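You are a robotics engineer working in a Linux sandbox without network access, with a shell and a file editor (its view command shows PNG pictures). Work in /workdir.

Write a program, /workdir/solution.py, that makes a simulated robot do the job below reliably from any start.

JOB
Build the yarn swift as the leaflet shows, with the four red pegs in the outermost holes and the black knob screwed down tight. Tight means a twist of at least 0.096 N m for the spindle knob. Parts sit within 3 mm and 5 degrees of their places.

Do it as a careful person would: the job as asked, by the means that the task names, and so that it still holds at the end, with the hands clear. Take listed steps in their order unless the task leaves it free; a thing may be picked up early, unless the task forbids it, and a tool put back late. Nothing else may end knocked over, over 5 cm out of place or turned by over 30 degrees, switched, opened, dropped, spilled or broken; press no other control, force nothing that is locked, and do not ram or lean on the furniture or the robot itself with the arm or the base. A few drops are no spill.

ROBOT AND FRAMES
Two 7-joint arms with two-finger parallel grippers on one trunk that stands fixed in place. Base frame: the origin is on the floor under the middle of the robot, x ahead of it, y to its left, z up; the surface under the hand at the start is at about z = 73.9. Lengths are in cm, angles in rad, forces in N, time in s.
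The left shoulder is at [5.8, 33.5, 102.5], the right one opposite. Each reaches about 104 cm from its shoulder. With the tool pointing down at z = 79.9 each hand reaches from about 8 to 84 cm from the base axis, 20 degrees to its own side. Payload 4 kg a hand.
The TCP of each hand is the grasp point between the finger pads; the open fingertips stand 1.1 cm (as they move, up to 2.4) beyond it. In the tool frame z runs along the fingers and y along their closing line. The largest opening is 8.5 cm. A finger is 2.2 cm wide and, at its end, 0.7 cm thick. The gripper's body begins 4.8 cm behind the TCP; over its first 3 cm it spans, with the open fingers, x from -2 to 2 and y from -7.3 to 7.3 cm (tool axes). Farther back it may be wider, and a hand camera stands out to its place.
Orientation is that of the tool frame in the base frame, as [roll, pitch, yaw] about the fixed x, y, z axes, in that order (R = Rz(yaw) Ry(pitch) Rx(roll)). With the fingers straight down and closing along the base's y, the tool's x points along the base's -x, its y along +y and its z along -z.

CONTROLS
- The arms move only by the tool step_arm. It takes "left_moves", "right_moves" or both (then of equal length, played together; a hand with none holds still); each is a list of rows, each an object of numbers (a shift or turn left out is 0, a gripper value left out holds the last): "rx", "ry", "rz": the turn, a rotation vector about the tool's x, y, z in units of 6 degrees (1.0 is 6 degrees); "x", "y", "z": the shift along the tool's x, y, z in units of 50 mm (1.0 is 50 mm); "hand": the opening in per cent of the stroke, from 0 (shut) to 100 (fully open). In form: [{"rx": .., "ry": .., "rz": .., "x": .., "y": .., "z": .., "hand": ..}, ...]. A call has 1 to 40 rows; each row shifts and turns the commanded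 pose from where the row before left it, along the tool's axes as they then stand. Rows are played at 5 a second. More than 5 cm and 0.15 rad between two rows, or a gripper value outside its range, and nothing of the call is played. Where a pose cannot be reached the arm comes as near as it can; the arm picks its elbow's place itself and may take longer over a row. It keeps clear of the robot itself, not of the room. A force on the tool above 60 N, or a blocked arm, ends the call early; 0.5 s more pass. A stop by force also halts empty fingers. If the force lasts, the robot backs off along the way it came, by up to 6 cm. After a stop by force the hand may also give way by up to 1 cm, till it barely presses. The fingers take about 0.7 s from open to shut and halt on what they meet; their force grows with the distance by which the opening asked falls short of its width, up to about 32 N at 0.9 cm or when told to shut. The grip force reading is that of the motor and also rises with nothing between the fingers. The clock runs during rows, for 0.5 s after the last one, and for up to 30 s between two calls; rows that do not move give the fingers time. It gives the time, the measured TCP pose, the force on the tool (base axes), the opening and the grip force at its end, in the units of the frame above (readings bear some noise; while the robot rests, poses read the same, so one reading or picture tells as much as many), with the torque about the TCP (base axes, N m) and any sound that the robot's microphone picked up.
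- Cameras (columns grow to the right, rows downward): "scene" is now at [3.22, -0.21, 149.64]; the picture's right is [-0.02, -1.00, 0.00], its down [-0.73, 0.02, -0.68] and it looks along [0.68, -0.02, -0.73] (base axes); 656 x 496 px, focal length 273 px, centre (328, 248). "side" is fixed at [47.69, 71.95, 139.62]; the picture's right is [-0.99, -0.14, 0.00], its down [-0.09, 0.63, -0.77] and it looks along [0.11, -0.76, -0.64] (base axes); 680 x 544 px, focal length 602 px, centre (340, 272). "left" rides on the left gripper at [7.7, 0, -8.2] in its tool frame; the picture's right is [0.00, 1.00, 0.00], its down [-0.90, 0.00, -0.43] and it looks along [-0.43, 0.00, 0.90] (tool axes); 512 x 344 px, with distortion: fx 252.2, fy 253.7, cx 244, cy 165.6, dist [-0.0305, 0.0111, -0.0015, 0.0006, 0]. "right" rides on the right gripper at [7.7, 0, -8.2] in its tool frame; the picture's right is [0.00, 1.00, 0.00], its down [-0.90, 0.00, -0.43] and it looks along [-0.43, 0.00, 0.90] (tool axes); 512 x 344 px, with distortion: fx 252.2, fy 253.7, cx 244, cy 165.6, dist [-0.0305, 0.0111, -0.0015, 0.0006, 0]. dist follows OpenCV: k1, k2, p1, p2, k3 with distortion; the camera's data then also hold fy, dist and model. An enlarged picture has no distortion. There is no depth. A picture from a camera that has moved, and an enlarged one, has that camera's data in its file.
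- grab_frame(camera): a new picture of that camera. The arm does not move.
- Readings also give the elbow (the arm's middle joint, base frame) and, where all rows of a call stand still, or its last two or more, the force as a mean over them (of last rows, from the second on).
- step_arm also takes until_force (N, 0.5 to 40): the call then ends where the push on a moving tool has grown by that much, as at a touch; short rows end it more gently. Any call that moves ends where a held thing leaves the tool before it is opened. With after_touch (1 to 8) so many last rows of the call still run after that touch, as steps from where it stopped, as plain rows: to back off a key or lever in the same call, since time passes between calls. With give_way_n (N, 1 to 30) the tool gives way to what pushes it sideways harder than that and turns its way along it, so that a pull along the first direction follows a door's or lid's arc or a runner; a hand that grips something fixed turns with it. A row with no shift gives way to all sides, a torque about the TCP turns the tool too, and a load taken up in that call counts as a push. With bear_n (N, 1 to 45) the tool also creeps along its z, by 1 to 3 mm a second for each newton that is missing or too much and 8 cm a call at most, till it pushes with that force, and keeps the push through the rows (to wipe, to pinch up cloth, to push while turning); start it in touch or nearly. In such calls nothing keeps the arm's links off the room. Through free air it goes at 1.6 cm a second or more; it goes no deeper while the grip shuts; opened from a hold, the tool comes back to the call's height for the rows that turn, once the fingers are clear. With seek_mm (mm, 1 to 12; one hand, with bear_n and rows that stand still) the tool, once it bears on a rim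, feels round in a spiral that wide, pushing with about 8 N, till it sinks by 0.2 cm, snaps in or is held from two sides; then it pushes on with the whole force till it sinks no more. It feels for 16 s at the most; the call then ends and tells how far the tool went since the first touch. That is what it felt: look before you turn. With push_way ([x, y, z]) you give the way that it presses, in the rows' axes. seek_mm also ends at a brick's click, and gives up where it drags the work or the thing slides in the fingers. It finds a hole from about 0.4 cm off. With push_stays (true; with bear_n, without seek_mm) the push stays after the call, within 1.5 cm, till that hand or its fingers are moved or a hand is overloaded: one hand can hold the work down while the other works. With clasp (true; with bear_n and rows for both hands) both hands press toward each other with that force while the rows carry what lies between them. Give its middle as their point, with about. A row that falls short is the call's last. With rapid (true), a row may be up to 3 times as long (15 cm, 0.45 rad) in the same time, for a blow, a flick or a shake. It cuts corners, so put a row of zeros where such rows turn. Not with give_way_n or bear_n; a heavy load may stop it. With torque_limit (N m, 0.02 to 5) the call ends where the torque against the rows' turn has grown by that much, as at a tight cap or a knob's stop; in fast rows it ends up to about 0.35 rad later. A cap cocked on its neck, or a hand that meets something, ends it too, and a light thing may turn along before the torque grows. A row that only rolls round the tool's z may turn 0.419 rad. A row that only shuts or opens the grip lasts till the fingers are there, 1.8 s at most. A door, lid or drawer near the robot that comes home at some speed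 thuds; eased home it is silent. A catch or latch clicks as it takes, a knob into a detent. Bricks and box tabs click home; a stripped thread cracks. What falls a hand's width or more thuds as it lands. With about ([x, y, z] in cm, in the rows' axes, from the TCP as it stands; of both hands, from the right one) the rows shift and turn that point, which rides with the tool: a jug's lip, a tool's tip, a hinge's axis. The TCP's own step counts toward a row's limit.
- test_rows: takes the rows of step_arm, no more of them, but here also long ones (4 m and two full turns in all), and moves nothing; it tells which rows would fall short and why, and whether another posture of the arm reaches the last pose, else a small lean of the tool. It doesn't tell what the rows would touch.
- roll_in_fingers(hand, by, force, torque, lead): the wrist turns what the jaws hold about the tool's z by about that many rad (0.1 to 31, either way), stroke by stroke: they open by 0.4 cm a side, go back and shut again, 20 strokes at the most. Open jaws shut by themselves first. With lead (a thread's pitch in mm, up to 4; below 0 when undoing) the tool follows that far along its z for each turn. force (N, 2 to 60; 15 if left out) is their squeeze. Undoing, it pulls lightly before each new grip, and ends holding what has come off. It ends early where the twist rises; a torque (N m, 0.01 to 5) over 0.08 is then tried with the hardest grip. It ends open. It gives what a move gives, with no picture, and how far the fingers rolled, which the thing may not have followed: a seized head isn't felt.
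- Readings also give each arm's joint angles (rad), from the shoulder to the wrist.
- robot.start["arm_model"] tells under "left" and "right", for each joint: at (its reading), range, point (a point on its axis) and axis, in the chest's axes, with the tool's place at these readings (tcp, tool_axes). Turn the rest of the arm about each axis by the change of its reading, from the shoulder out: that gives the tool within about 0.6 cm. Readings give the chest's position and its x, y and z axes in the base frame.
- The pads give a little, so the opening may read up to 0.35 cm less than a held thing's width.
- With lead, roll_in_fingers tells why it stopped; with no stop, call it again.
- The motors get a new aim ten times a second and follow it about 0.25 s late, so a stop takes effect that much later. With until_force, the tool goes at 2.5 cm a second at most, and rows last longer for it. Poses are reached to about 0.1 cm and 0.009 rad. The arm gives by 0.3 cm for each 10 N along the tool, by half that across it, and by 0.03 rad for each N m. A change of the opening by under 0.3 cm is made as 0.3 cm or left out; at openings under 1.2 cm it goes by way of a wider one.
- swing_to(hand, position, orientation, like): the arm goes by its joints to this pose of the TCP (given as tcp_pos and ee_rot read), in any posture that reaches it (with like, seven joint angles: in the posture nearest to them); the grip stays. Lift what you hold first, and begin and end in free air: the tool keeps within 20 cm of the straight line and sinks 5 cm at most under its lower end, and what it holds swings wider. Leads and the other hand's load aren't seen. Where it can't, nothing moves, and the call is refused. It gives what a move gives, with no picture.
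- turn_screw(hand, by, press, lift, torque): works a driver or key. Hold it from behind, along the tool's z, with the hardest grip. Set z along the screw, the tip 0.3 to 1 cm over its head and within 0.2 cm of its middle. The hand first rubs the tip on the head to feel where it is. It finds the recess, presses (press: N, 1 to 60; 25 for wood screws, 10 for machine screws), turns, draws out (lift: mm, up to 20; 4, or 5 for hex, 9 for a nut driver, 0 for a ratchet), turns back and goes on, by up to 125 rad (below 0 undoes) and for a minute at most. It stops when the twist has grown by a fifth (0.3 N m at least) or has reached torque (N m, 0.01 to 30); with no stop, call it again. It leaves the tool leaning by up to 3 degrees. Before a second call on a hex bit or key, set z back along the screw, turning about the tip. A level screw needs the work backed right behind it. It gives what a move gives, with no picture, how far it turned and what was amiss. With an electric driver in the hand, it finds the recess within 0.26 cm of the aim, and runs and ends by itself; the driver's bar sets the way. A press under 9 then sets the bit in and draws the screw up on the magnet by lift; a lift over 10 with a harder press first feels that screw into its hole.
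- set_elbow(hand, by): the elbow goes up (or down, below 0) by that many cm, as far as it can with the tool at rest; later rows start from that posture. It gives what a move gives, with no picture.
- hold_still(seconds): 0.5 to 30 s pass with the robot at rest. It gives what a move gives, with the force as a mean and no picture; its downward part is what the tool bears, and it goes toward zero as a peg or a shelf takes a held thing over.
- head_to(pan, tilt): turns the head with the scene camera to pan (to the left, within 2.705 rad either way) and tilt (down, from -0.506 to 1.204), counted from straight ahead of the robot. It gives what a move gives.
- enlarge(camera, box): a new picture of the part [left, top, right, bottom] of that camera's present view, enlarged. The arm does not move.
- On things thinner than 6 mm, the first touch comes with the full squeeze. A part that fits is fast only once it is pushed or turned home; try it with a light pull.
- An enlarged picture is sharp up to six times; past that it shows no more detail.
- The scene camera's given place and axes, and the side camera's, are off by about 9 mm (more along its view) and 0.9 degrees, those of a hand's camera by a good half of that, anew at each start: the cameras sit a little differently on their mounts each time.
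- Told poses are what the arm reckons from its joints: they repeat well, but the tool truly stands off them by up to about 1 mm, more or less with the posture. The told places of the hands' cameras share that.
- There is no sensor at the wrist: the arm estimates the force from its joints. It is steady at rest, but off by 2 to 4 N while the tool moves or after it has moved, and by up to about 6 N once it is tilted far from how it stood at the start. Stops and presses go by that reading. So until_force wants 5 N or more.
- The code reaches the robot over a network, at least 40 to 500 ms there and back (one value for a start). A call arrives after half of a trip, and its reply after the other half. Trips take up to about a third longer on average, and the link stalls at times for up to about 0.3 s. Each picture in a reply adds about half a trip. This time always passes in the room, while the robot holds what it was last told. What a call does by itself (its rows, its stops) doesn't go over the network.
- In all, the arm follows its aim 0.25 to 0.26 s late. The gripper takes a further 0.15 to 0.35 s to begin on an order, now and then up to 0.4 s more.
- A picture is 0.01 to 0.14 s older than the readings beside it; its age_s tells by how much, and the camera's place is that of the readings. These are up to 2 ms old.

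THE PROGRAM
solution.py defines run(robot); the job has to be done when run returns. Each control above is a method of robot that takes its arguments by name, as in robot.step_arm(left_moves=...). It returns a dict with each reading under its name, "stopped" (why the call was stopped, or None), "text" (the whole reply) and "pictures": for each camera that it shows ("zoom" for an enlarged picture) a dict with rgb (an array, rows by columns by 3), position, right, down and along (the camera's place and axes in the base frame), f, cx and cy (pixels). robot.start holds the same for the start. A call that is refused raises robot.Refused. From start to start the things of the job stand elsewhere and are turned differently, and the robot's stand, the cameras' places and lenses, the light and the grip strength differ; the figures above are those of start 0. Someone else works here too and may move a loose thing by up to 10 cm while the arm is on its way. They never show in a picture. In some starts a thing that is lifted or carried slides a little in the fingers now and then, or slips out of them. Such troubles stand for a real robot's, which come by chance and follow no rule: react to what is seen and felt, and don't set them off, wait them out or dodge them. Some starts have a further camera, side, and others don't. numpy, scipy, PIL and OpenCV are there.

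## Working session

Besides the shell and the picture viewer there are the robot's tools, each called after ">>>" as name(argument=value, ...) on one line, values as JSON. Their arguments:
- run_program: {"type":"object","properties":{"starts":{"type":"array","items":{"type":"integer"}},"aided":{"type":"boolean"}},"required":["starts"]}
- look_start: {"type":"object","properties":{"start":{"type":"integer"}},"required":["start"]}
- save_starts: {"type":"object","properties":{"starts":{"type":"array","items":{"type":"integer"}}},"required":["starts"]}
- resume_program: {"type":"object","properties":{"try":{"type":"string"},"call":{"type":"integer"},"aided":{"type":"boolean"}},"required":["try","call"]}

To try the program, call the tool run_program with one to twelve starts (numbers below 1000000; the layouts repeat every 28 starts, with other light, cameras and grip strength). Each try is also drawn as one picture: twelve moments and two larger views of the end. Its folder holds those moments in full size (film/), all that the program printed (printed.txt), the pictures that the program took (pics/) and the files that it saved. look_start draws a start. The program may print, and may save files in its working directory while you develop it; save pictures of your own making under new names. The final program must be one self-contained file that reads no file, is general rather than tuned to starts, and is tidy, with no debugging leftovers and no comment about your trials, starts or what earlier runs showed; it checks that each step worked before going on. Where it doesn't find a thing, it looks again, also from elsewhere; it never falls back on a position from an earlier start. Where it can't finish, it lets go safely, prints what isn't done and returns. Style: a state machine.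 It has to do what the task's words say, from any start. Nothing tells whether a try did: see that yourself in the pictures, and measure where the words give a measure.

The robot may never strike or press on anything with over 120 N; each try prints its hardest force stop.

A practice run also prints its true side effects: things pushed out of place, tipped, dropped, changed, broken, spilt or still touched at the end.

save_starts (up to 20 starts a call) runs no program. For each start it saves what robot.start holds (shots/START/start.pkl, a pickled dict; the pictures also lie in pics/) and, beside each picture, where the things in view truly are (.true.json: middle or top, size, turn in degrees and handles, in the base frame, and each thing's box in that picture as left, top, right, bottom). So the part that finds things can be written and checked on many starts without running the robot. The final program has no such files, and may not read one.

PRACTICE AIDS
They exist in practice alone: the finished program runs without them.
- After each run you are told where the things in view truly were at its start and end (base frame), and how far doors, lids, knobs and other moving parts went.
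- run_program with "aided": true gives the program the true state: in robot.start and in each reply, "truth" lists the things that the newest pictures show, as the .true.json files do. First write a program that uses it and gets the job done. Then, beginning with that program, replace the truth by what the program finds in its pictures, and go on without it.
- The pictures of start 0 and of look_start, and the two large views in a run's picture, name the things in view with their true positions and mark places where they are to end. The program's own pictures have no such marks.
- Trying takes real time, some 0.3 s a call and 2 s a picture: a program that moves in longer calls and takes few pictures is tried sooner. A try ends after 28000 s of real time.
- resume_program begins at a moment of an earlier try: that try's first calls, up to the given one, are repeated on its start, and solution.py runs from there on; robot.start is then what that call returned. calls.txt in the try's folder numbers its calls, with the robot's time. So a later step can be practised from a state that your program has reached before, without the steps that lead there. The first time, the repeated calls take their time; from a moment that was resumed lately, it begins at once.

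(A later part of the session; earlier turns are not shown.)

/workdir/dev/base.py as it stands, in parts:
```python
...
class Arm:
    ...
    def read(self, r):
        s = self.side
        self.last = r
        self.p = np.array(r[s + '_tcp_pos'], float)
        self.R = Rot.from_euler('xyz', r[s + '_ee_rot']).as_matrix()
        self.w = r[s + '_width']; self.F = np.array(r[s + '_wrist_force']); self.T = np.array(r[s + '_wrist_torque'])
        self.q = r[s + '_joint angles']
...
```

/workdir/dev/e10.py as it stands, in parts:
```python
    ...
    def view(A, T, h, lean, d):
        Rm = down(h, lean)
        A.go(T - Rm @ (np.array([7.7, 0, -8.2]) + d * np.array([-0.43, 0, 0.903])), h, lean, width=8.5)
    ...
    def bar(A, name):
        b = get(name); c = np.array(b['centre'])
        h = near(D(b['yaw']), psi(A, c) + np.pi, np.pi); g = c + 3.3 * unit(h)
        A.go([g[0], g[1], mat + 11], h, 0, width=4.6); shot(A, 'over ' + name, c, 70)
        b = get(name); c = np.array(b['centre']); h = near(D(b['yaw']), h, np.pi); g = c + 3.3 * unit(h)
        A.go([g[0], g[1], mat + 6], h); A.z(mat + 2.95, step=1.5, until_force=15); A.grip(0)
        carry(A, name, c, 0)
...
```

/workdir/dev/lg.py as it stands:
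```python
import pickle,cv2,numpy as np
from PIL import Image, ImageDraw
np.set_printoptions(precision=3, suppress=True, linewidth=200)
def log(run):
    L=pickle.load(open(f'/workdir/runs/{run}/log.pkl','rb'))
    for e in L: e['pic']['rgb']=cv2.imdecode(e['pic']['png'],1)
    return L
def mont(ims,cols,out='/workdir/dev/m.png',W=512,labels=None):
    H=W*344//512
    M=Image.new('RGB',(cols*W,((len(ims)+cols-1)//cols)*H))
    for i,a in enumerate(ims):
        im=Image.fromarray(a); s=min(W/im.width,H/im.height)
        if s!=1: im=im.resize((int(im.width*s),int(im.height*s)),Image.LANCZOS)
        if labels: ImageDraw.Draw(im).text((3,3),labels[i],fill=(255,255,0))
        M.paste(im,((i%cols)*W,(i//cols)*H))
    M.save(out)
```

View /workdir/dev/m.png

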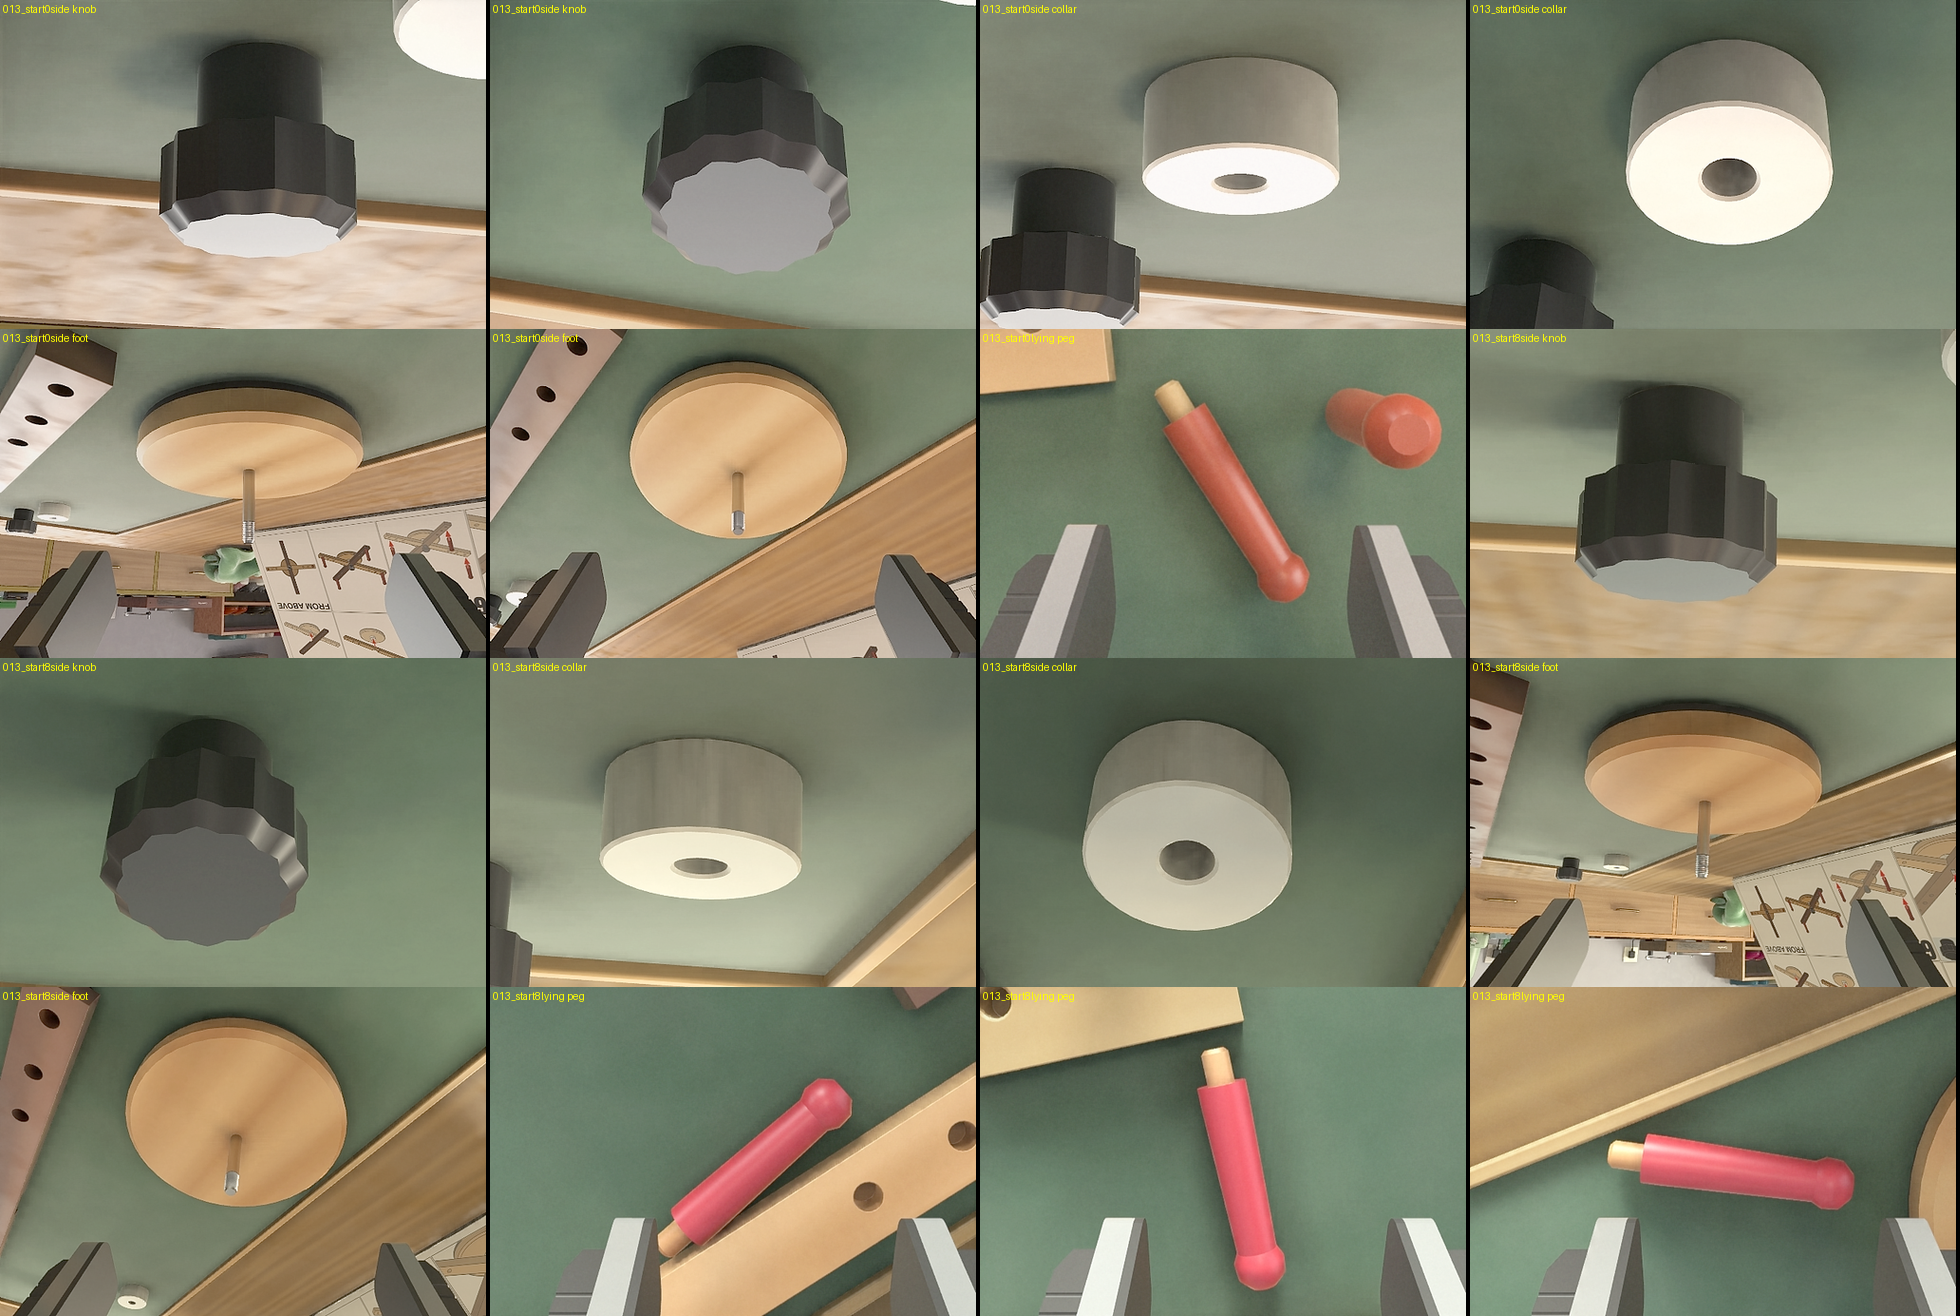

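```bash
mkdir -p /workdir/src; cd /workdir; cat > src/a_geom.py <<'E'
"""Builds the yarn swift: collar, pale arm, dark arm, knob, then the four pegs.

The head camera finds the parts; the hand cameras, calibrated on the arms of
the kit, measure them closely by fitting their outlines to the pictures.  Each
pick and each placement is planned for reach and clearance and then checked.
Lengths are in cm and angles in rad; a pose is a 4 x 4 matrix in the base frame.
"""
import copy
import itertools

import cv2
import numpy as np
from scipy.spatial import ConvexHull
from scipy.spatial.transform import Rotation

DEG = np.pi / 180
UP = np.array([0.0, 0.0, 1.0])


class Setback(Exception):
    """A step did not work; the robot looks round anew and takes it up again."""


# ---------------------------------------------------------------- geometry

def turn(vector):
    return Rotation.from_rotvec(vector).as_matrix()


def turn_vector(axes):
    return Rotation.from_matrix(axes).as_rotvec()


def pose(place=(0, 0, 0), axes=np.eye(3)):
    matrix = np.eye(4)
    matrix[:3, :3], matrix[:3, 3] = axes, place
    return matrix


def carried(matrix, points):
    return np.asarray(points) @ matrix[:3, :3].T + matrix[:3, 3]


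def level(angle):
    return np.array([np.cos(angle), np.sin(angle), 0.0])


def bearing(vector):
    return np.arctan2(vector[1], vector[0])


def nearest(angle, to, period=2 * np.pi):
    return to + (angle - to + period / 2) % period - period / 2


def length(vectors):
    return np.linalg.norm(vectors, axis=-1)


def line(start, end, spacing):
    return np.linspace(start, end, int(length(np.subtract(end, start)) / spacing) + 2)


def ring(radius, height, count=48):
    angles = np.arange(count) * 2 * np.pi / count
    return np.c_[radius * np.cos(angles), radius * np.sin(angles), np.full(count, height)]


def tool_axes(heading, lean):
    """Fingers down, the camera looking toward `heading`; `lean` swings the fingertips that way."""
    return turn(UP * heading) @ turn([0, np.pi - lean, 0])


class Solid:
    """A convex body, given by its corners."""

    def __init__(self, corners):
        self.corners = np.asarray(corners, float)
        self.planes = np.unique(ConvexHull(self.corners).equations.round(6), axis=0)

    def blocks(self, eye, points, margin=0.0, beyond=1.0):
        """Which lines of sight from the eye to the points pass through the body."""
        outside = self.planes[:, :3] @ eye + self.planes[:, 3] - margin
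        rate = (points - eye) @ self.planes[:, :3].T
        crossing = -outside / np.where(abs(rate) < 1e-9, 1e-9, rate)
        enters = np.where(rate < -1e-9, crossing, 0).max(1)
        leaves = np.where(rate < -1e-9, beyond, crossing).min(1)
        return enters < leaves


def solve(errors, spread, start=None, rounds=3):
    """Robust least squares: `errors` come in units of their noise, `spread` is each unknown's prior."""
    spread = np.asarray(spread, float)
    unknowns = np.zeros(len(spread)) if start is None else np.array(start, float)
    free = np.flatnonzero(spread)
    for _ in range(rounds):
        error, weight = errors(unknowns)
        steps = np.eye(len(spread))[free] * 1e-4
        slopes = np.array([errors(unknowns + step)[0] - error for step in steps]) / 1e-4
        weighted = slopes * weight / (1 + error ** 2)
        prior = spread[free] ** -2
        unknowns[free] -= np.linalg.solve(weighted @ slopes.T + np.diag(prior),
                                          weighted @ error + prior * unknowns[free])
    return unknowns
E
cat > src/b_parts.py <<'E'


# ---------------------------------------------------------------- the kit, at its nominal size

BAR_LENGTH, BAR_WIDTH, BAR_HEIGHT = 42.0, 3.05, 1.72
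HOLE_PLACES, HOLE_RADIUS, NOTCH = (11.5, 15.33, 19.15), 0.51, 1.6
FOOT_RADIUS, FOOT_HEIGHT, SPINDLE_TOP = 7.13, 2.28, 7.0
COLLAR_HEIGHT, KNOB_HEIGHT, PEG_HEIGHT, TENON = 1.52, 2.87, 8.57, 1.2

# Turned parts: convex pieces, each a list of (radius, height) from the bottom up.
PROFILES = {
    "foot": [[(FOOT_RADIUS, 0.4), (FOOT_RADIUS, 1.9), (6.75, FOOT_HEIGHT)],
             [(0.39, FOOT_HEIGHT), (0.39, SPINDLE_TOP)]],
    "collar": [[(1.52, 0), (1.57, 0.06), (1.57, 1.46), (1.52, COLLAR_HEIGHT)]],
    "knob": [[(1.03, 0), (1.03, 1.4)], [(1.53, 1.4), (1.53, 2.55), (1.27, KNOB_HEIGHT)]],
    "peg": [[(0.35, 0), (0.47, 0.15), (0.47, TENON)], [(0.78, TENON), (0.68, 7.2)],
            [(0.68, 7.2), (0.9, 7.6), (0.8, 8.15), (0.45, PEG_HEIGHT)]],
}


class Part:
    """One thing of the kit; its origin is the middle of its underside."""

    def __init__(self, kind, placed, scale):
        self.kind, self.pose, self.scale = kind, placed, scale
        self.quality = 0.0

    @property
    def place(self):
        return self.pose[:3, 3]

    @property
    def axis(self):
        return self.pose[:3, 2]

    def at(self, placed):
        twin = copy.copy(self)
        twin.pose = placed
        return twin

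    def world(self, points):
        return carried(self.pose, np.asarray(points) * self.scale)

    def local(self, points):
        return carried(np.linalg.inv(self.pose), points) / self.scale

    def hides(self, eye, points):
        eye, points = self.local(eye), self.local(points)
        return np.any([solid.blocks(eye, points, 0.15) for solid in self.solids], axis=0)


class Turned(Part):
    """The foot, the collar, the knob or a peg."""
    SOLIDS = {kind: [Solid(np.vstack([ring(*point) for point in piece])) for piece in pieces]
              for kind, pieces in PROFILES.items()}

    @property
    def solids(self):
        return self.SOLIDS[self.kind]

    @property
    def height(self):
        return PROFILES[self.kind][-1][-1][1]

    def outline(self, view):
        """Points on the edges that the view should show, and the edges' directions."""
        eye = self.local(view.eye)
        points, tangents = [], []
        for solid in self.solids:
            pixels = view.project(self.world(solid.corners)).astype(np.float32)
            order = cv2.convexHull(pixels, returnPoints=False).ravel()
            order = np.r_[order, order[0]]
            run = np.r_[0, np.cumsum(length(np.diff(pixels[order], axis=0)))]
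            marks = np.linspace(0, run[-1], int(np.clip(run[-1] / 4, 24, 140)), endpoint=False)
            side = np.searchsorted(run, marks, "right") - 1
            first, step = solid.corners[order[side]], np.diff(solid.corners[order], axis=0)[side]
            rim = first + step * ((marks - run[side]) / np.diff(run)[side])[:, None]
            free = np.ones(len(rim), bool)
            for other in self.solids:
                if other is not solid:
                    free &= ~other.blocks(eye, rim, 0.02, beyond=9.0)
            points.append(rim[free])
            tangents.append(step[free])
        if self.kind == "collar" and not 0 < eye[2] < COLLAR_HEIGHT:
            bore = ring(0.47, COLLAR_HEIGHT - 0.05 if eye[2] > 0 else 0.05, 36)
            points.append(bore)
            tangents.append(np.cross(UP, bore))
        return np.vstack(points), np.vstack(tangents)


class Bar(Part):
    """One of the two arms, along its x axis: "pale" is notched above, "dark" below."""
    height = BAR_HEIGHT
    solids = [Solid(list(itertools.product((-BAR_LENGTH / 2, BAR_LENGTH / 2),
                                           (-BAR_WIDTH / 2, BAR_WIDTH / 2), (0, BAR_HEIGHT))))]
    holes = np.array([(side * x, 0, BAR_HEIGHT) for side in (-1, 1) for x in HOLE_PLACES])

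    def outline(self, view):
        eye = self.local(view.eye)
        half_length, half_width = BAR_LENGTH / 2, BAR_WIDTH / 2
        edges = []
        for side in (-1, 1):
            edges.append(line((side * half_length, -half_width + 0.3, BAR_HEIGHT),
                              (side * half_length, half_width - 0.3, BAR_HEIGHT), 0.3))
            for end, z in itertools.product((-1, 1), (0, BAR_HEIGHT)):
                if z or side * eye[1] > half_width + 0.15 * eye[2]:
                    edges.append(line((end * (NOTCH + 0.4), side * half_width, z),
                                      (end * (half_length - 0.4), side * half_width, z), 0.7))
        middle = (0, 0, BAR_HEIGHT / 2 if self.kind == "pale" else BAR_HEIGHT)
        edges += [ring(HOLE_RADIUS, 0, 24) + hole for hole in (*self.holes, middle)]
        return np.vstack(edges), np.vstack([np.gradient(edge, axis=0) for edge in edges])


def new_part(kind, placed, scale):
    return (Turned if kind in PROFILES else Bar)(kind, placed, scale)


# ---------------------------------------------------------------- the gripper

def fingertip(opening):
    """How far the fingertips stand beyond the TCP."""
    return np.sqrt(5.715 ** 2 - ((opening - 1.25) / 2) ** 2) - 3.315


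def gripper_pieces(opening):
    """Half of the hand as prisms along the tool's x: (x from, x to, outline in y and z)."""
    pad, tip = opening / 2, fingertip(opening)
    return [
        (-1.1, 1.1, [(pad, tip - 3.75), (pad, tip), (pad + 0.75, tip), (pad + 0.75, tip - 3.75)]),
        (-0.8, 0.8, [(pad + 0.7, tip - 4), (pad + 0.7, tip - 0.6), (pad + 1.4, tip - 0.6),
                     (pad + 1.7, tip - 4)]),
        (-1.5, 1.5, [(pad + 0.3, tip - 5.6), (pad + 0.3, tip - 3.6), (pad + 1.8, tip - 3.6),
                     (pad + 3.1, tip - 4.3), (7.0, -6.6), (7.0, -8)]),
        (-2.0, 2.0, [(0, -8), (0, -4.8), (3.8, -4.8), (3.8, -8)]),
        (-3.8, 3.8, [(0, -15), (0, -7.5), (3.8, -7.5), (3.8, -15)]),
        (-5.6, -3.0, [(0, -12.3), (0, -8.5), (1.5, -8.5), (1.5, -12.3)]),
        (6.5, 10.1, [(0, -11.7), (0, -8), (1.5, -8), (1.5, -11.7)]),
        (-4.6, 8.1, [(0, -24), (0, -13.8), (5, -13.8), (5, -24)]),
    ]


class Fingers:
    """The fingers of a hand, as something that stands in its camera's way."""

    def __init__(self, tool, opening):
        self.to_tool = np.linalg.inv(tool)
        self.solids = [Solid([(x, side * y, z) for x in (back, front) for y, z in outline])
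                       for back, front, outline in gripper_pieces(opening)[:4] for side in (-1, 1)]

    def hides(self, eye, points):
        eye, points = carried(self.to_tool, eye), carried(self.to_tool, points)
        return np.any([solid.blocks(eye, points, 0.06) for solid in self.solids], axis=0)
E
cat > src/c_fit.py <<'E'


# ---------------------------------------------------------------- pictures and outline fitting

class Mount:
    """How a camera truly sits against its told pose."""

    def __init__(self):
        self.error = np.eye(4)


class View:
    """A picture without distortion, with its camera and what stands in its way."""

    def __init__(self, picture, mount, hidden_by=()):
        axes = np.c_[picture["right"], picture["down"], picture["along"]]
        self.told = pose(picture["position"], Rotation.from_matrix(axes).as_matrix())
        self.focal, self.centre = picture["f"], np.array([picture["cx"], picture["cy"]])
        self.rgb = cv2.GaussianBlur(picture["rgb"].astype(np.float32), (0, 0), 0.8)
        self.size = np.array(self.rgb.shape[1::-1])
        self.mount, self.hidden_by = mount, list(hidden_by)

    @property
    def frame(self):
        return self.told @ self.mount.error

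    @property
    def eye(self):
        return self.frame[:3, 3]

    def depth(self, points):
        return (points - self.eye) @ self.frame[:3, 2]

    def project(self, points, frame=None):
        frame = self.frame if frame is None else frame
        seen = (points - frame[:3, 3]) @ frame[:3, :3]
        return seen[..., :2] / np.maximum(seen[..., 2:], 0.5) * self.focal + self.centre

    def on_plane(self, pixels, height):
        flat = (np.asarray(pixels, float) - self.centre) / self.focal
        rays = flat @ self.frame[:3, :2].T + self.frame[:3, 2]
        return self.eye + rays * (height - self.eye[2]) / np.minimum(rays[..., 2:], -1e-3)

    def sample(self, pixels, image=None):
        return cv2.remap(self.rgb if image is None else image, pixels.astype(np.float32), None,
                         cv2.INTER_LINEAR, borderMode=cv2.BORDER_REPLICATE)

    def shows(self, points, hidden_by=()):
        pixels = self.project(points)
        shown = (self.depth(points) > 3) & np.all((pixels > 3) & (pixels < self.size - 4), axis=1)
        for thing in (*self.hidden_by, *hidden_by):
            if shown.any():
                shown[shown] = ~thing.hides(self.eye, points[shown])
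        return shown


class Edges:
    """The visible outline of a part in one view, and where the picture has edges near it."""
    CONTRAST = 1.5  # grey levels a pixel

    def __init__(self, part, view, hidden_by):
        points, tangents = part.outline(view)
        shown = view.shows(part.world(points), hidden_by)
        self.view, self.points = view, points[shown]
        world = part.world(self.points)
        self.pixels = view.project(world)
        along = view.project(part.world(self.points + 0.01 * tangents[shown])) - self.pixels
        self.normals = along[:, ::-1] * (1, -1) / np.maximum(length(along), 1e-9)[:, None]
        self.grain = view.depth(world) / view.focal  # cm a pixel
        self.noise = np.maximum(0.5, 0.02 / self.grain)

    def best_shift(self, reach):
        """The shift in pixels, up to `reach` cm, that lays the outline best on the picture's edges."""
        shrink = float(np.clip(np.median(self.grain) / 0.07, 0.15, 1))
        image = cv2.resize(self.view.rgb, None, fx=shrink, fy=shrink, interpolation=cv2.INTER_AREA)
        slopes = np.stack([cv2.Sobel(image, -1, 1, 0), cv2.Sobel(image, -1, 0, 1)], axis=-1) / 8
        span = int(reach / np.median(self.grain) * shrink) + 1
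        whole = (slopes ** 2).sum((2, 3)) + 3 * self.CONTRAST ** 2
        answers = []
        for angle in np.arange(12) * np.pi / 12:
            share = ((slopes @ level(angle)[:2]) ** 2).sum(2) / whole
            answers.append(np.pad(cv2.GaussianBlur(share ** 3, (0, 0), 0.8), span + 1))
        bins = np.rint(np.arctan2(*self.normals.T[::-1]) * 12 / np.pi).astype(int) % 12
        corners = np.rint((self.pixels + 0.5) * shrink + 0.5).astype(int)
        score = sum(answers[b][v:v + 2 * span + 1, u:u + 2 * span + 1]
                    for b, (u, v) in zip(bins, corners))
        return (np.array(np.unravel_index(score.argmax(), score.shape)[::-1]) - span) / shrink

    def match(self, reach):
        """Finds, across the outline, the likeliest edge within `reach` cm."""
        width = np.maximum(reach / self.grain, 2.0)
        steps = np.arange(-int(width.max()) - 2, int(width.max()) + 3)
        spots = self.pixels[:, None] + steps[:, None] * self.normals[:, None]
        sideways = self.normals[:, None, ::-1] * (1.5, -1.5)
        left, right = self.view.sample(spots + sideways), self.view.sample(spots - sideways)
        across = length(np.gradient(left + right + self.view.sample(spots), axis=1)) / 3
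        peak = (across[:, 1:-1] > across[:, :-2]) & (across[:, 1:-1] >= across[:, 2:])
        peak &= (across > np.maximum(self.CONTRAST, length(left - right) / 2))[:, 1:-1]
        merit = peak * np.sqrt(across[:, 1:-1]) * np.maximum(0, 1.2 - (steps[1:-1] / width[:, None]) ** 2)
        rows, best = np.arange(len(merit)), merit.argmax(1) + 1
        before, top, after = (across[rows, best + k] for k in (-1, 0, 1))
        offset = steps[best] + 0.5 * (after - before) / np.maximum(2 * top - before - after, 1e-6)
        self.found = merit.max(1) > 0
        self.targets = self.pixels + np.where(self.found, offset, 0)[:, None] * self.normals

    def errors(self, part):
        miss = self.view.project(part.world(self.points)) - self.targets
        return (miss * self.normals).sum(1) / self.noise


def fit(part, views, shift, tilt=(0, 0, 0), axes=np.eye(3), about=None, reach=0.3, hidden_by=()):
    """The part, moved so that its outline lies on the views' edges, with the share that does as its quality.

    `shift` and `tilt` tell how far it may be off along and about `axes`; `reach` how far to search.
    """
    about = part.world(UP * part.height / 2) if about is None else about

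    def moved(change):
        spin = turn(axes @ change[3:])
        return part.at(pose(about + axes @ change[:3] - spin @ about, spin) @ part.pose)

    def outlines(change):
        every = [Edges(moved(change), view, hidden_by) for view in views]
        return [edges for edges in every if len(edges.points) >= 12]

    change, spread = np.zeros(6), np.r_[shift, tilt]
    matches = outlines(change)
    if matches and reach > 0.3:
        first = matches[0]
        anchor = part.world(first.points[length(first.pixels - first.view.size / 2).argmin()])
        slopes = (first.view.project(anchor + (axes * shift).T * 1e-3) - first.view.project(anchor)) / 1e-3
        change[:3] = np.linalg.lstsq(slopes.T, first.best_shift(reach), rcond=1e-3)[0] * shift
    for width in (0.3, 0.2, 0.12, 0.08, 0.06):
        matches = outlines(change)
        if not matches:
            break
        for edges in matches:
            edges.match(width)
        found = np.concatenate([edges.found for edges in matches])
        ease = max(1.0, width / 0.08)

        def errors(trial):
            there = moved(trial)
            return np.concatenate([edges.errors(there) for edges in matches]) / ease, found * 0.15 * ease ** 2

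        change = solve(errors, spread, change, rounds=2)
    result = moved(change)
    result.quality = float(np.mean(found & (abs(errors(change)[0]) < 2))) if matches else 0.0
    return result
E
cat > dev/h.py <<'E'
import sys,glob; sys.path.insert(0,'/workdir/dev')
from lg import *
src=''.join(open(f).read() for f in sorted(glob.glob('/workdir/src/[a-y]_*.py')))
exec(compile(src,'solution','exec'))
def undist(p):
    if 'dist' not in p: return p
    q=dict(p); K=np.array([[p['f'],0,p['cx']],[0,p['fy'],p['cy']],[0,0,1]]); N=K.copy(); N[1,1]=p['f']
    q['rgb']=cv2.undistort(p['rgb'],K,np.array(p['dist'],float),None,N); return q
NAMES=dict(foot='foot',collar='collar',knob='knob',pale='pale',dark='dark',peg='peg')
def tr(e,k): return [t for t in e['truth'] if k in t['name']]
def tscale(L):
    return [t for e in L for t in e['truth'] if 'arm' in t['name']][0]['size'][0]/42
def tpart(t,k,s):
    c=np.array(t['centre']); c[2]-=t['size'][2]/2
    return new_part(k,pose(c,turn(UP*t['yaw']*DEG)),s)
def draw(view,parts,hidden_by=(),g=0.8,k=1):
    im=(255*(np.clip(view.rgb,0,255)/255)**g).astype(np.uint8)
    if k!=1: im=cv2.resize(im,None,fx=k,fy=k)
    for p in parts:
        E=Edges(p,view,hidden_by)
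        if not len(E.points): continue
        E.match(0.06); ok=E.found&(abs(E.errors(p))<2)
        for (u,v),o in zip((E.pixels+.5)*k-.5,ok): cv2.circle(im,(int(round(u*16)),int(round(v*16))),12,(0,255,0) if o else (255,0,255),-1,cv2.LINE_AA,4)
    return im
RUNS=sorted([r.split('/')[-1] for r in glob.glob('/workdir/runs/01[02]_*')], key=lambda s:int(s.split('start')[1]))
E
cat > dev/t1.py <<'E'
exec(open('/workdir/dev/h.py').read())
import time
L=log(sys.argv[1]); s=tscale(L); ims=[];lb=[]
for e in L:
    if e['tag'].startswith('calib') and e['cam']=='zoom':
        k=e['tag'].split()[1]; v=View(e['pic'],Mount()); p=tpart(tr(e,k)[0],k,s)
        t=time.time(); q=fit(p,[v],(1,1,.6),(1*DEG,1*DEG,3*DEG),reach=1.5,about=v.on_plane(v.size/2,p.place[2]+1.7))
        print(k,q.quality,q.place-p.place,round(time.time()-t,2)); ims.append(draw(v,[q]))
mont(ims,4,W=490)
E
python3 dev/t1.py 012_start9
```

```text
dark 0.849624060150376 [-0.109 -0.021  0.483] 0.08
dark 1.0 [-0.106 -0.016  0.322] 0.03
dark 1.0 [-0.26  -0.016  0.196] 0.03
dark 0.95 [-0.15   0.05   0.182] 0.04
dark 1.0 [-0.126  0.038  0.274] 0.03
pale 0.6791044776119403 [ 0.204  0.064 -0.033] 0.07
pale 0.9375 [ 0.274  0.044 -0.433] 0.03
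pale 0.957983193277311 [ 0.286  0.094 -0.566] 0.03
pale 0.8181818181818182 [-0.147  0.031 -0.515] 0.03
pale 0.9814814814814815 [ 0.053 -0.263 -0.55 ] 0.03
```

View /workdir/dev/m.png

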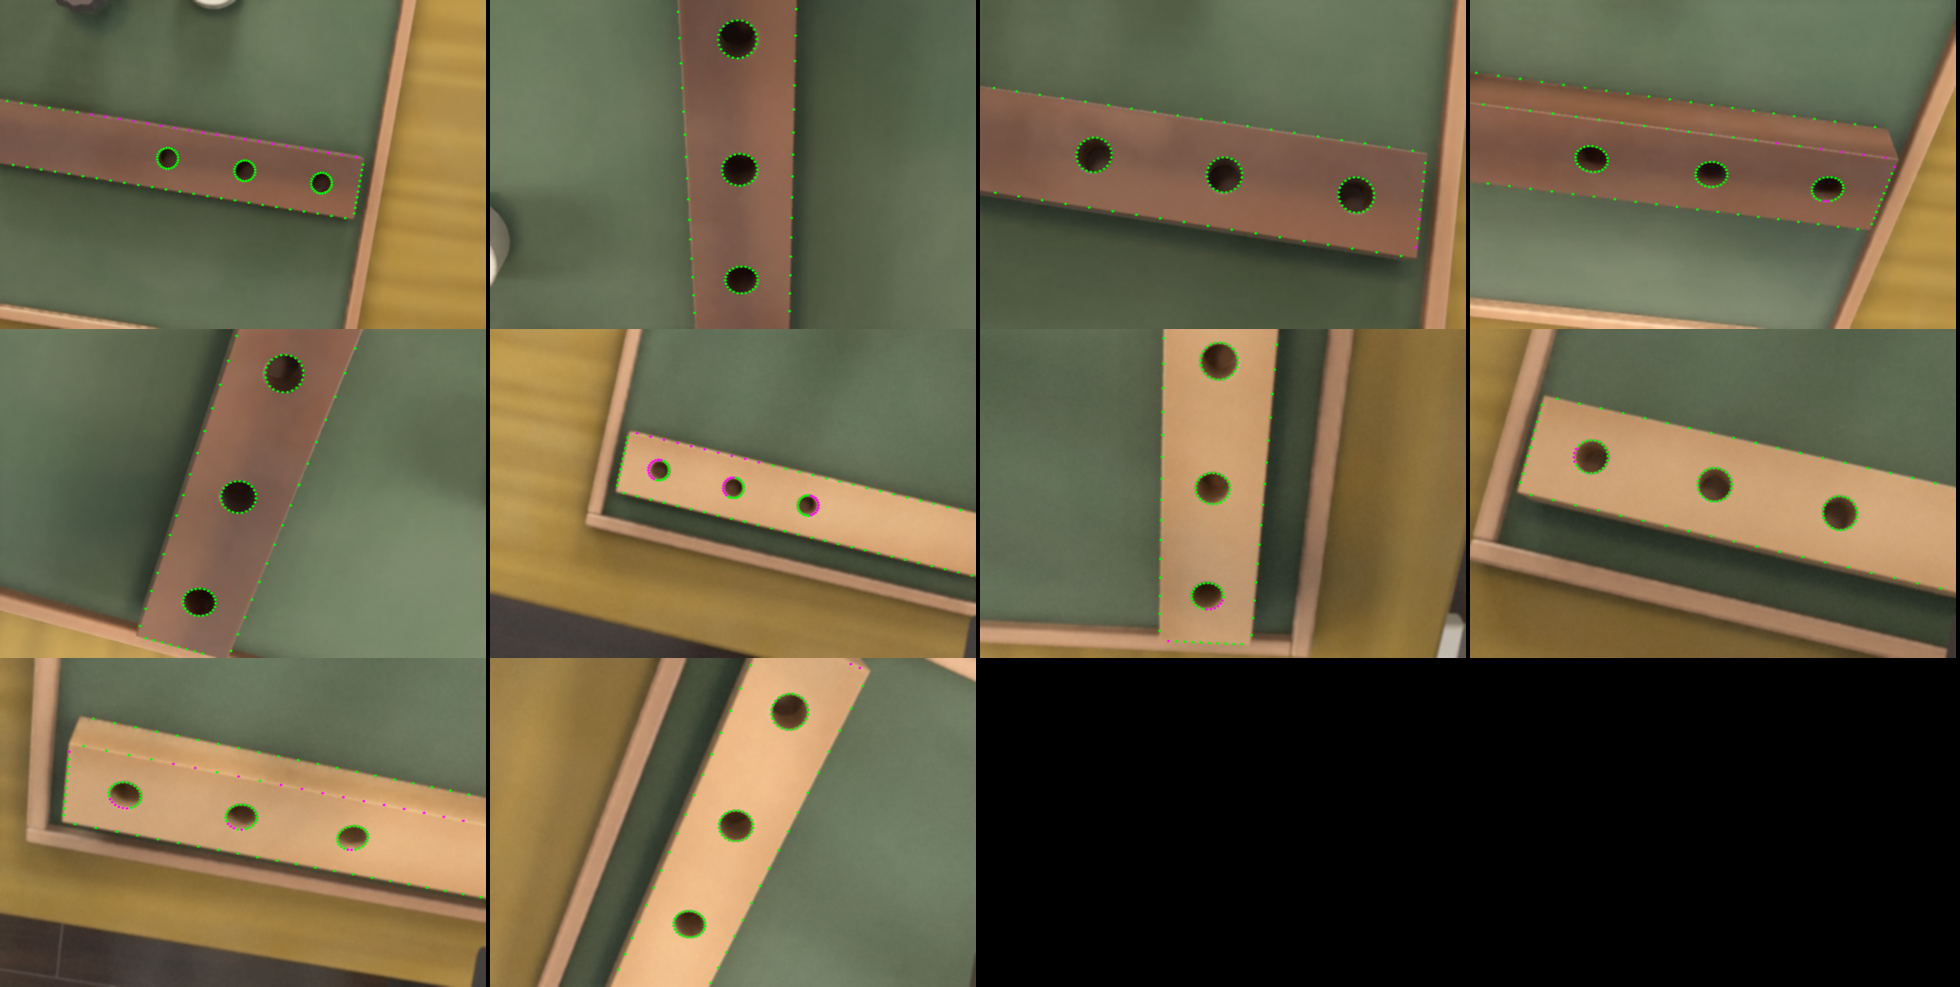

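```bash
cd /workdir; cat > src/d_calib.py <<'E'


def mount_error(change):
    return pose(change[:3], turn(change[3:6]))


def calibrate(views, sightings, bar):
    """Sets the views' common mount error so that they agree on the bar; returns the bar, with its scale.

    `sightings` are the bar as fitted to each view alone.
    """
    seen = []
    for view, sighting in zip(views, sightings):
        edges = Edges(sighting, view, ())
        edges.match(0.06)
        seen.append(edges)
    found = np.concatenate([edges.found for edges in seen])

    def adjusted(change):
        views[0].mount.error = mount_error(change)
        there = bar.at(pose(bar.place + change[6:9], turn(UP * change[9]) @ bar.pose[:3, :3]))
        there.scale = bar.scale * (1 + change[10])
        return there

    change = np.zeros(11)
    for ease in (60, 20, 6, 2):
        def errors(trial):
            there = adjusted(trial)
            return np.concatenate([edges.errors(there) for edges in seen]) / ease, found * 0.02 * ease ** 2

        change = solve(errors, [0.4] * 3 + [0.5 * DEG] * 3 + [2, 2, 2, 3 * DEG, 0.04], change)
    result = adjusted(change)
    result.quality = float(np.mean(found & (abs(errors(change)[0]) < 3)))
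    return result
E
cat >> dev/h.py <<'E'
def calib(L,s,wide=False,verbose=False):
    M={}; out={}
    for k,side in(('dark','right'),('pale','left')):
        M[side]=Mount(); es=[e for e in L if e['tag']=='calib '+k and (wide or e['cam']=='zoom')]
        if not es: continue
        p=tpart(tr(es[0],k)[0],k,1.0)
        vs=[View(undist(e['pic']),M[side],[Fingers(pose(e['p'],e['R']),8.5)]) for e in es]
        ss=[fit(p,[v],(1,1,1.5),(1*DEG,1*DEG,3*DEG),reach=1.5,about=v.on_plane(v.size/2,p.place[2]+1.7)) for v in vs]
        ss=[fit(q,[v],(1,1,1.5),(1*DEG,1*DEG,3*DEG),about=v.on_plane(v.size/2,p.place[2]+1.7)) for v,q in zip(vs,ss)]
        b=calibrate(vs,ss,p); out[k]=(b,vs,ss)
        if verbose: print(k,'q',np.round([q.quality for q in ss],2),'Q %.2f'%b.quality,'dpos',(b.place-p.place).round(2),'scale %.3f'%(b.scale/s),'err',M[side].error[:3,3].round(2),(turn_vector(M[side].error[:3,:3])/DEG).round(2))
    return M,out
E
cat > dev/t2.py <<'E'
exec(open('/workdir/dev/h.py').read())
res={}
for r in RUNS:
    L=log(r); s=tscale(L); print(r,'%.3f'%s)
    M,out=calib(L,s,verbose=True)
    for k,(b,vs,ss) in out.items():
        for v,q in zip(vs,ss):
            E=Edges(q,v,()); E.match(0.08); e=E.errors(q)*E.noise*E.grain; P=E.points; ok=E.found
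            out3=q.world(P); 
            def outward(d):  # sign of normal along model direction d
                m=v.project(q.world(P+0.01*d))-E.pixels; return np.sign((m*E.normals).sum(1))
            side=abs(abs(P[:,1])-BAR_WIDTH/2)<1e-6; end=abs(abs(P[:,0])-21)<1e-6
            for nm,sel,d in (('top',side&(P[:,2]>1),P*[0,1,0]),('bot',side&(P[:,2]<1),P*[0,1,0]),('end',end,P*[1,0,0]/21)):
                if (sel&ok).sum()>3: res.setdefault(k+nm,[]).append(np.median((-e*outward(d))[sel&ok]))
            for i,x in enumerate(HOLE_PLACES):
                d=np.c_[P[:,0]-np.sign(P[:,0])*x,P[:,1],0*P[:,0]]; sel=(length(d)<0.6)&ok
                if sel.sum()>15:
                    y=(-e*outward(d))[sel]; A=np.c_[np.ones(sel.sum()),(d[:,0]*np.sign(P[:,0]))[sel]/.51]; c=np.linalg.lstsq(A,y,rcond=None)[0]
                    res.setdefault(k+'r',[]).append(c[0]); res.setdefault(k+'x%d'%i,[]).append(c[1])
for k,v in sorted(res.items()): print(k,'%.3f +- %.3f'%(np.median(v),np.std(v)),len(v))
E
python3 dev/t2.py
```

```text
010_start1 1.010
dark q [0.95 0.98 1.   0.96 1.  ] Q 1.00 dpos [-0.04 -0.11 -0.04] scale 0.990 err [-0.35 -0.05 -0.17] [-0.03 -0.3  -0.02]
pale q [0.97 1.   1.   0.98 1.  ] Q 1.00 dpos [-0.19 -0.22 -0.01] scale 1.013 err [0.45 0.46 0.37] [ 0.58  0.21 -0.09]
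010_start2 1.021
dark q [0.94 1.   1.   0.95 1.  ] Q 1.00 dpos [-0.08 -0.04  0.04] scale 0.990 err [-0.38  0.27 -0.19] [0.19 0.2  0.05]
pale q [0.99 1.   1.   0.99 1.  ] Q 1.00 dpos [-0.06 -0.1   0.02] scale 1.006 err [-0.57  0.2   0.17] [0.6  0.08 0.06]
012_start3 1.017
dark q [0.85 1.   1.   0.93 0.99] Q 0.99 dpos [-0.2   0.13  0.09] scale 1.003 err [0.1  0.09 0.08] [ 0.55 -0.31 -0.24]
pale q [0.78 1.   0.99 0.93 0.96] Q 1.00 dpos [-0.02 -0.04  0.01] scale 0.995 err [-0.03 -0.29 -0.14] [-0.17 -0.05  0.01]
012_start4 0.983
dark q [1.   1.   1.   0.93 1.  ] Q 1.00 dpos [-0.08  0.29 -0.09] scale 1.017 err [0.1  0.02 0.31] [ 0.65 -0.03  0.04]
pale q [1.   0.99 1.   0.98 1.  ] Q 1.00 dpos [-0.13 -0.05 -0.01] scale 0.999 err [ 0.09  0.46 -0.13] [-0.34  0.03 -0.17]
012_start5 1.031
dark q [0.95 1.   1.   0.96 1.  ] Q 1.00 dpos [0.   0.06 0.03] scale 0.998 err [0.33 0.34 0.05] [-0.74  0.04 -0.06]
pale q [0.97 0.99 1.   0.94 1.  ] Q 1.00 dpos [-0.02 -0.03  0.05] scale 1.000 err [ 0.17  0.17 -0.  ] [-0.29  0.07 -0.05]
012_start6 1.012
dark q [0.86 1.   1.   0.99 1.  ] Q 1.00 dpos [ 0.01  0.32 -0.11] scale 1.017 err [ 0.57 -0.06  0.33] [0.04 0.45 0.  ]
pale q [0.88 0.99 1.   1.   0.97] Q 1.00 dpos [ 0.03  0.09 -0.07] scale 1.000 err [ 0.19 -0.43  0.07] [-0.51  0.26 -0.15]
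010_start7 0.986
dark q [0.97 1.   0.5  0.97 0.58] Q 0.81 dpos [-0.01 -0.45  0.02] scale 0.966 err [ 0.52  0.01 -0.55] [-0.54  0.2   0.03]
pale q [0.99 1.   1.   0.93 0.94] Q 1.00 dpos [ 0.08 -0.06 -0.03] scale 0.999 err [ 0.27 -0.18 -0.16] [-0.06  0.1   0.06]
012_start8 0.971
dark q [0.87 1.   1.   0.93 1.  ] Q 1.00 dpos [0.03 0.08 0.11] scale 1.004 err [ 0.57 -0.   -0.27] [-0.32 -0.01 -0.08]
pale q [0.86 0.93 1.   0.93 0.99] Q 0.99 dpos [0.01 0.35 0.08] scale 1.017 err [-0.57 -0.54  0.06] [ 0.03  0.02 -0.04]
012_start9 1.010
dark q [0.84 1.   1.   0.99 1.  ] Q 1.00 dpos [-0.11  0.17  0.04] scale 1.009 err [ 0.09 -0.2   0.15] [-0.23 -0.21  0.04]
pale q [0.68 0.94 0.96 0.82 0.98] Q 1.00 dpos [0.11 0.   0.03] scale 0.994 err [ 0.15  0.05 -0.31] [-0.16  0.01  0.08]
010_start10 0.976
dark q [0.96 1.   0.99 0.99 1.  ] Q 1.00 dpos [-0.05  0.26 -0.05] scale 1.011 err [ 0.51 -0.04  0.03] [ 0.39  0.   -0.02]
pale q [0.97 1.   0.99 0.96 1.  ] Q 1.00 dpos [ 0.03 -0.12 -0.07] scale 1.004 err [ 0.02  0.24 -0.01] [ 0.4  -0.32  0.1 ]
012_start11 0.981
dark q [1.   1.   1.   0.95 1.  ] Q 1.00 dpos [ 0.07 -0.12 -0.03] scale 0.994 err [ 0.5   0.53 -0.3 ] [-0.03 -0.23 -0.05]
pale q [0.98 0.93 1.   0.93 1.  ] Q 0.99 dpos [-0.08  0.24 -0.04] scale 1.017 err [ 0.01 -0.37  0.15] [-0.35  0.59 -0.07]
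010_start12 1.005
dark q [0.94 1.   1.   0.88 1.  ] Q 1.00 dpos [ 0.14 -0.14 -0.06] scale 0.990 err [ 0.31 -0.09 -0.14] [-0.59  0.34 -0.02]
pale q [0.89 1.   1.   0.92 1.  ] Q 1.00 dpos [ 0.03  0.22 -0.  ] scale 0.981 err [ 0.22  0.04 -0.26] [0.1  0.35 0.09]
010_start13 1.038
dark q [0.95 1.   1.   0.95 1.  ] Q 1.00 dpos [ 0.09 -0.01  0.01] scale 0.996 err [ 0.46  0.16 -0.01] [ 0.01  0.6  -0.03]
pale q [0.97 1.   1.   0.93 1.  ] Q 1.00 dpos [ 0.01 -0.06  0.03] scale 1.007 err [ 0.4  -0.07  0.29] [ 0.32  0.44 -0.01]
012_start14 1.007
dark q [0.97 1.   1.   0.99 1.  ] Q 1.00 dpos [-0.02  0.4  -0.15] scale 1.026 err [-0.1  -0.07  0.47] [ 0.26  0.24 -0.2 ]
pale q [0.96 0.93 1.   0.95 0.94] Q 0.98 dpos [ 0.01  0.12 -0.1 ] scale 1.005 err [ 0.06 -0.27 -0.12] [ 0.07 -0.33 -0.04]
012_start15 0.995
dark q [0.84 1.   1.   0.99 1.  ] Q 1.00 dpos [-0.05  0.32 -0.07] scale 1.016 err [ 0.3  -0.28  0.22] [0.05 0.2  0.07]
pale q [0.82 1.   0.98 0.97 1.  ] Q 1.00 dpos [ 0.01 -0.61 -0.19] scale 1.039 err [0.25 0.23 0.25] [ 0.4   0.39 -0.  ]
012_start16 1.043
dark q [0.99 1.   1.   0.99 1.  ] Q 1.00 dpos [ 0.18 -0.6   0.05] scale 0.962 err [-0.17  0.01 -0.49] [0.26 0.28 0.04]
pale q [1.   0.94 1.   1.   1.  ] Q 1.00 dpos [-0.12  0.1   0.04] scale 1.007 err [ 0.06 -0.07  0.25] [-0.05 -0.01  0.  ]
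012_start17 0.983
dark q [0.88 1.   1.   0.96 1.  ] Q 1.00 dpos [ 0.14  0.21 -0.03] scale 1.007 err [ 0.29  0.14 -0.1 ] [-0.16 -0.35 -0.15]
pale q [0.96 0.96 1.   0.95 0.99] Q 0.98 dpos [-0.01  0.1  -0.02] scale 1.004 err [ 0.56  0.32 -0.14] [-0.33 -0.61 -0.1 ]
012_start19 1.029
dark q [0.96 1.   1.   0.97 1.  ] Q 1.00 dpos [-0.04  0.06  0.03] scale 1.004 err [-0.01 -0.5   0.19] [ 0.25 -0.24  0.02]
pale q [0.99 0.99 1.   0.98 1.  ] Q 1.00 dpos [ 0.1  -0.39 -0.16] scale 1.019 err [0.14 0.12 0.5 ] [-0.35  0.15 -0.15]
darkbot 0.010 +- 0.042 25
darkend 0.006 +- 0.055 27
darkr -0.012 +- 0.009 27
darktop 0.000 +- 0.034 83
darkx0 -0.018 +- 0.043 6
darkx1 0.006 +- 0.050 9
darkx2 -0.002 +- 0.052 12
palebot 0.001 +- 0.036 32
paleend -0.013 +- 0.044 31
paler -0.007 +- 0.006 15
paletop 0.005 +- 0.038 83
palex0 0.040 +- 0.040 3
palex1 0.037 +- 0.034 6
palex2 -0.004 +- 0.031 6
```

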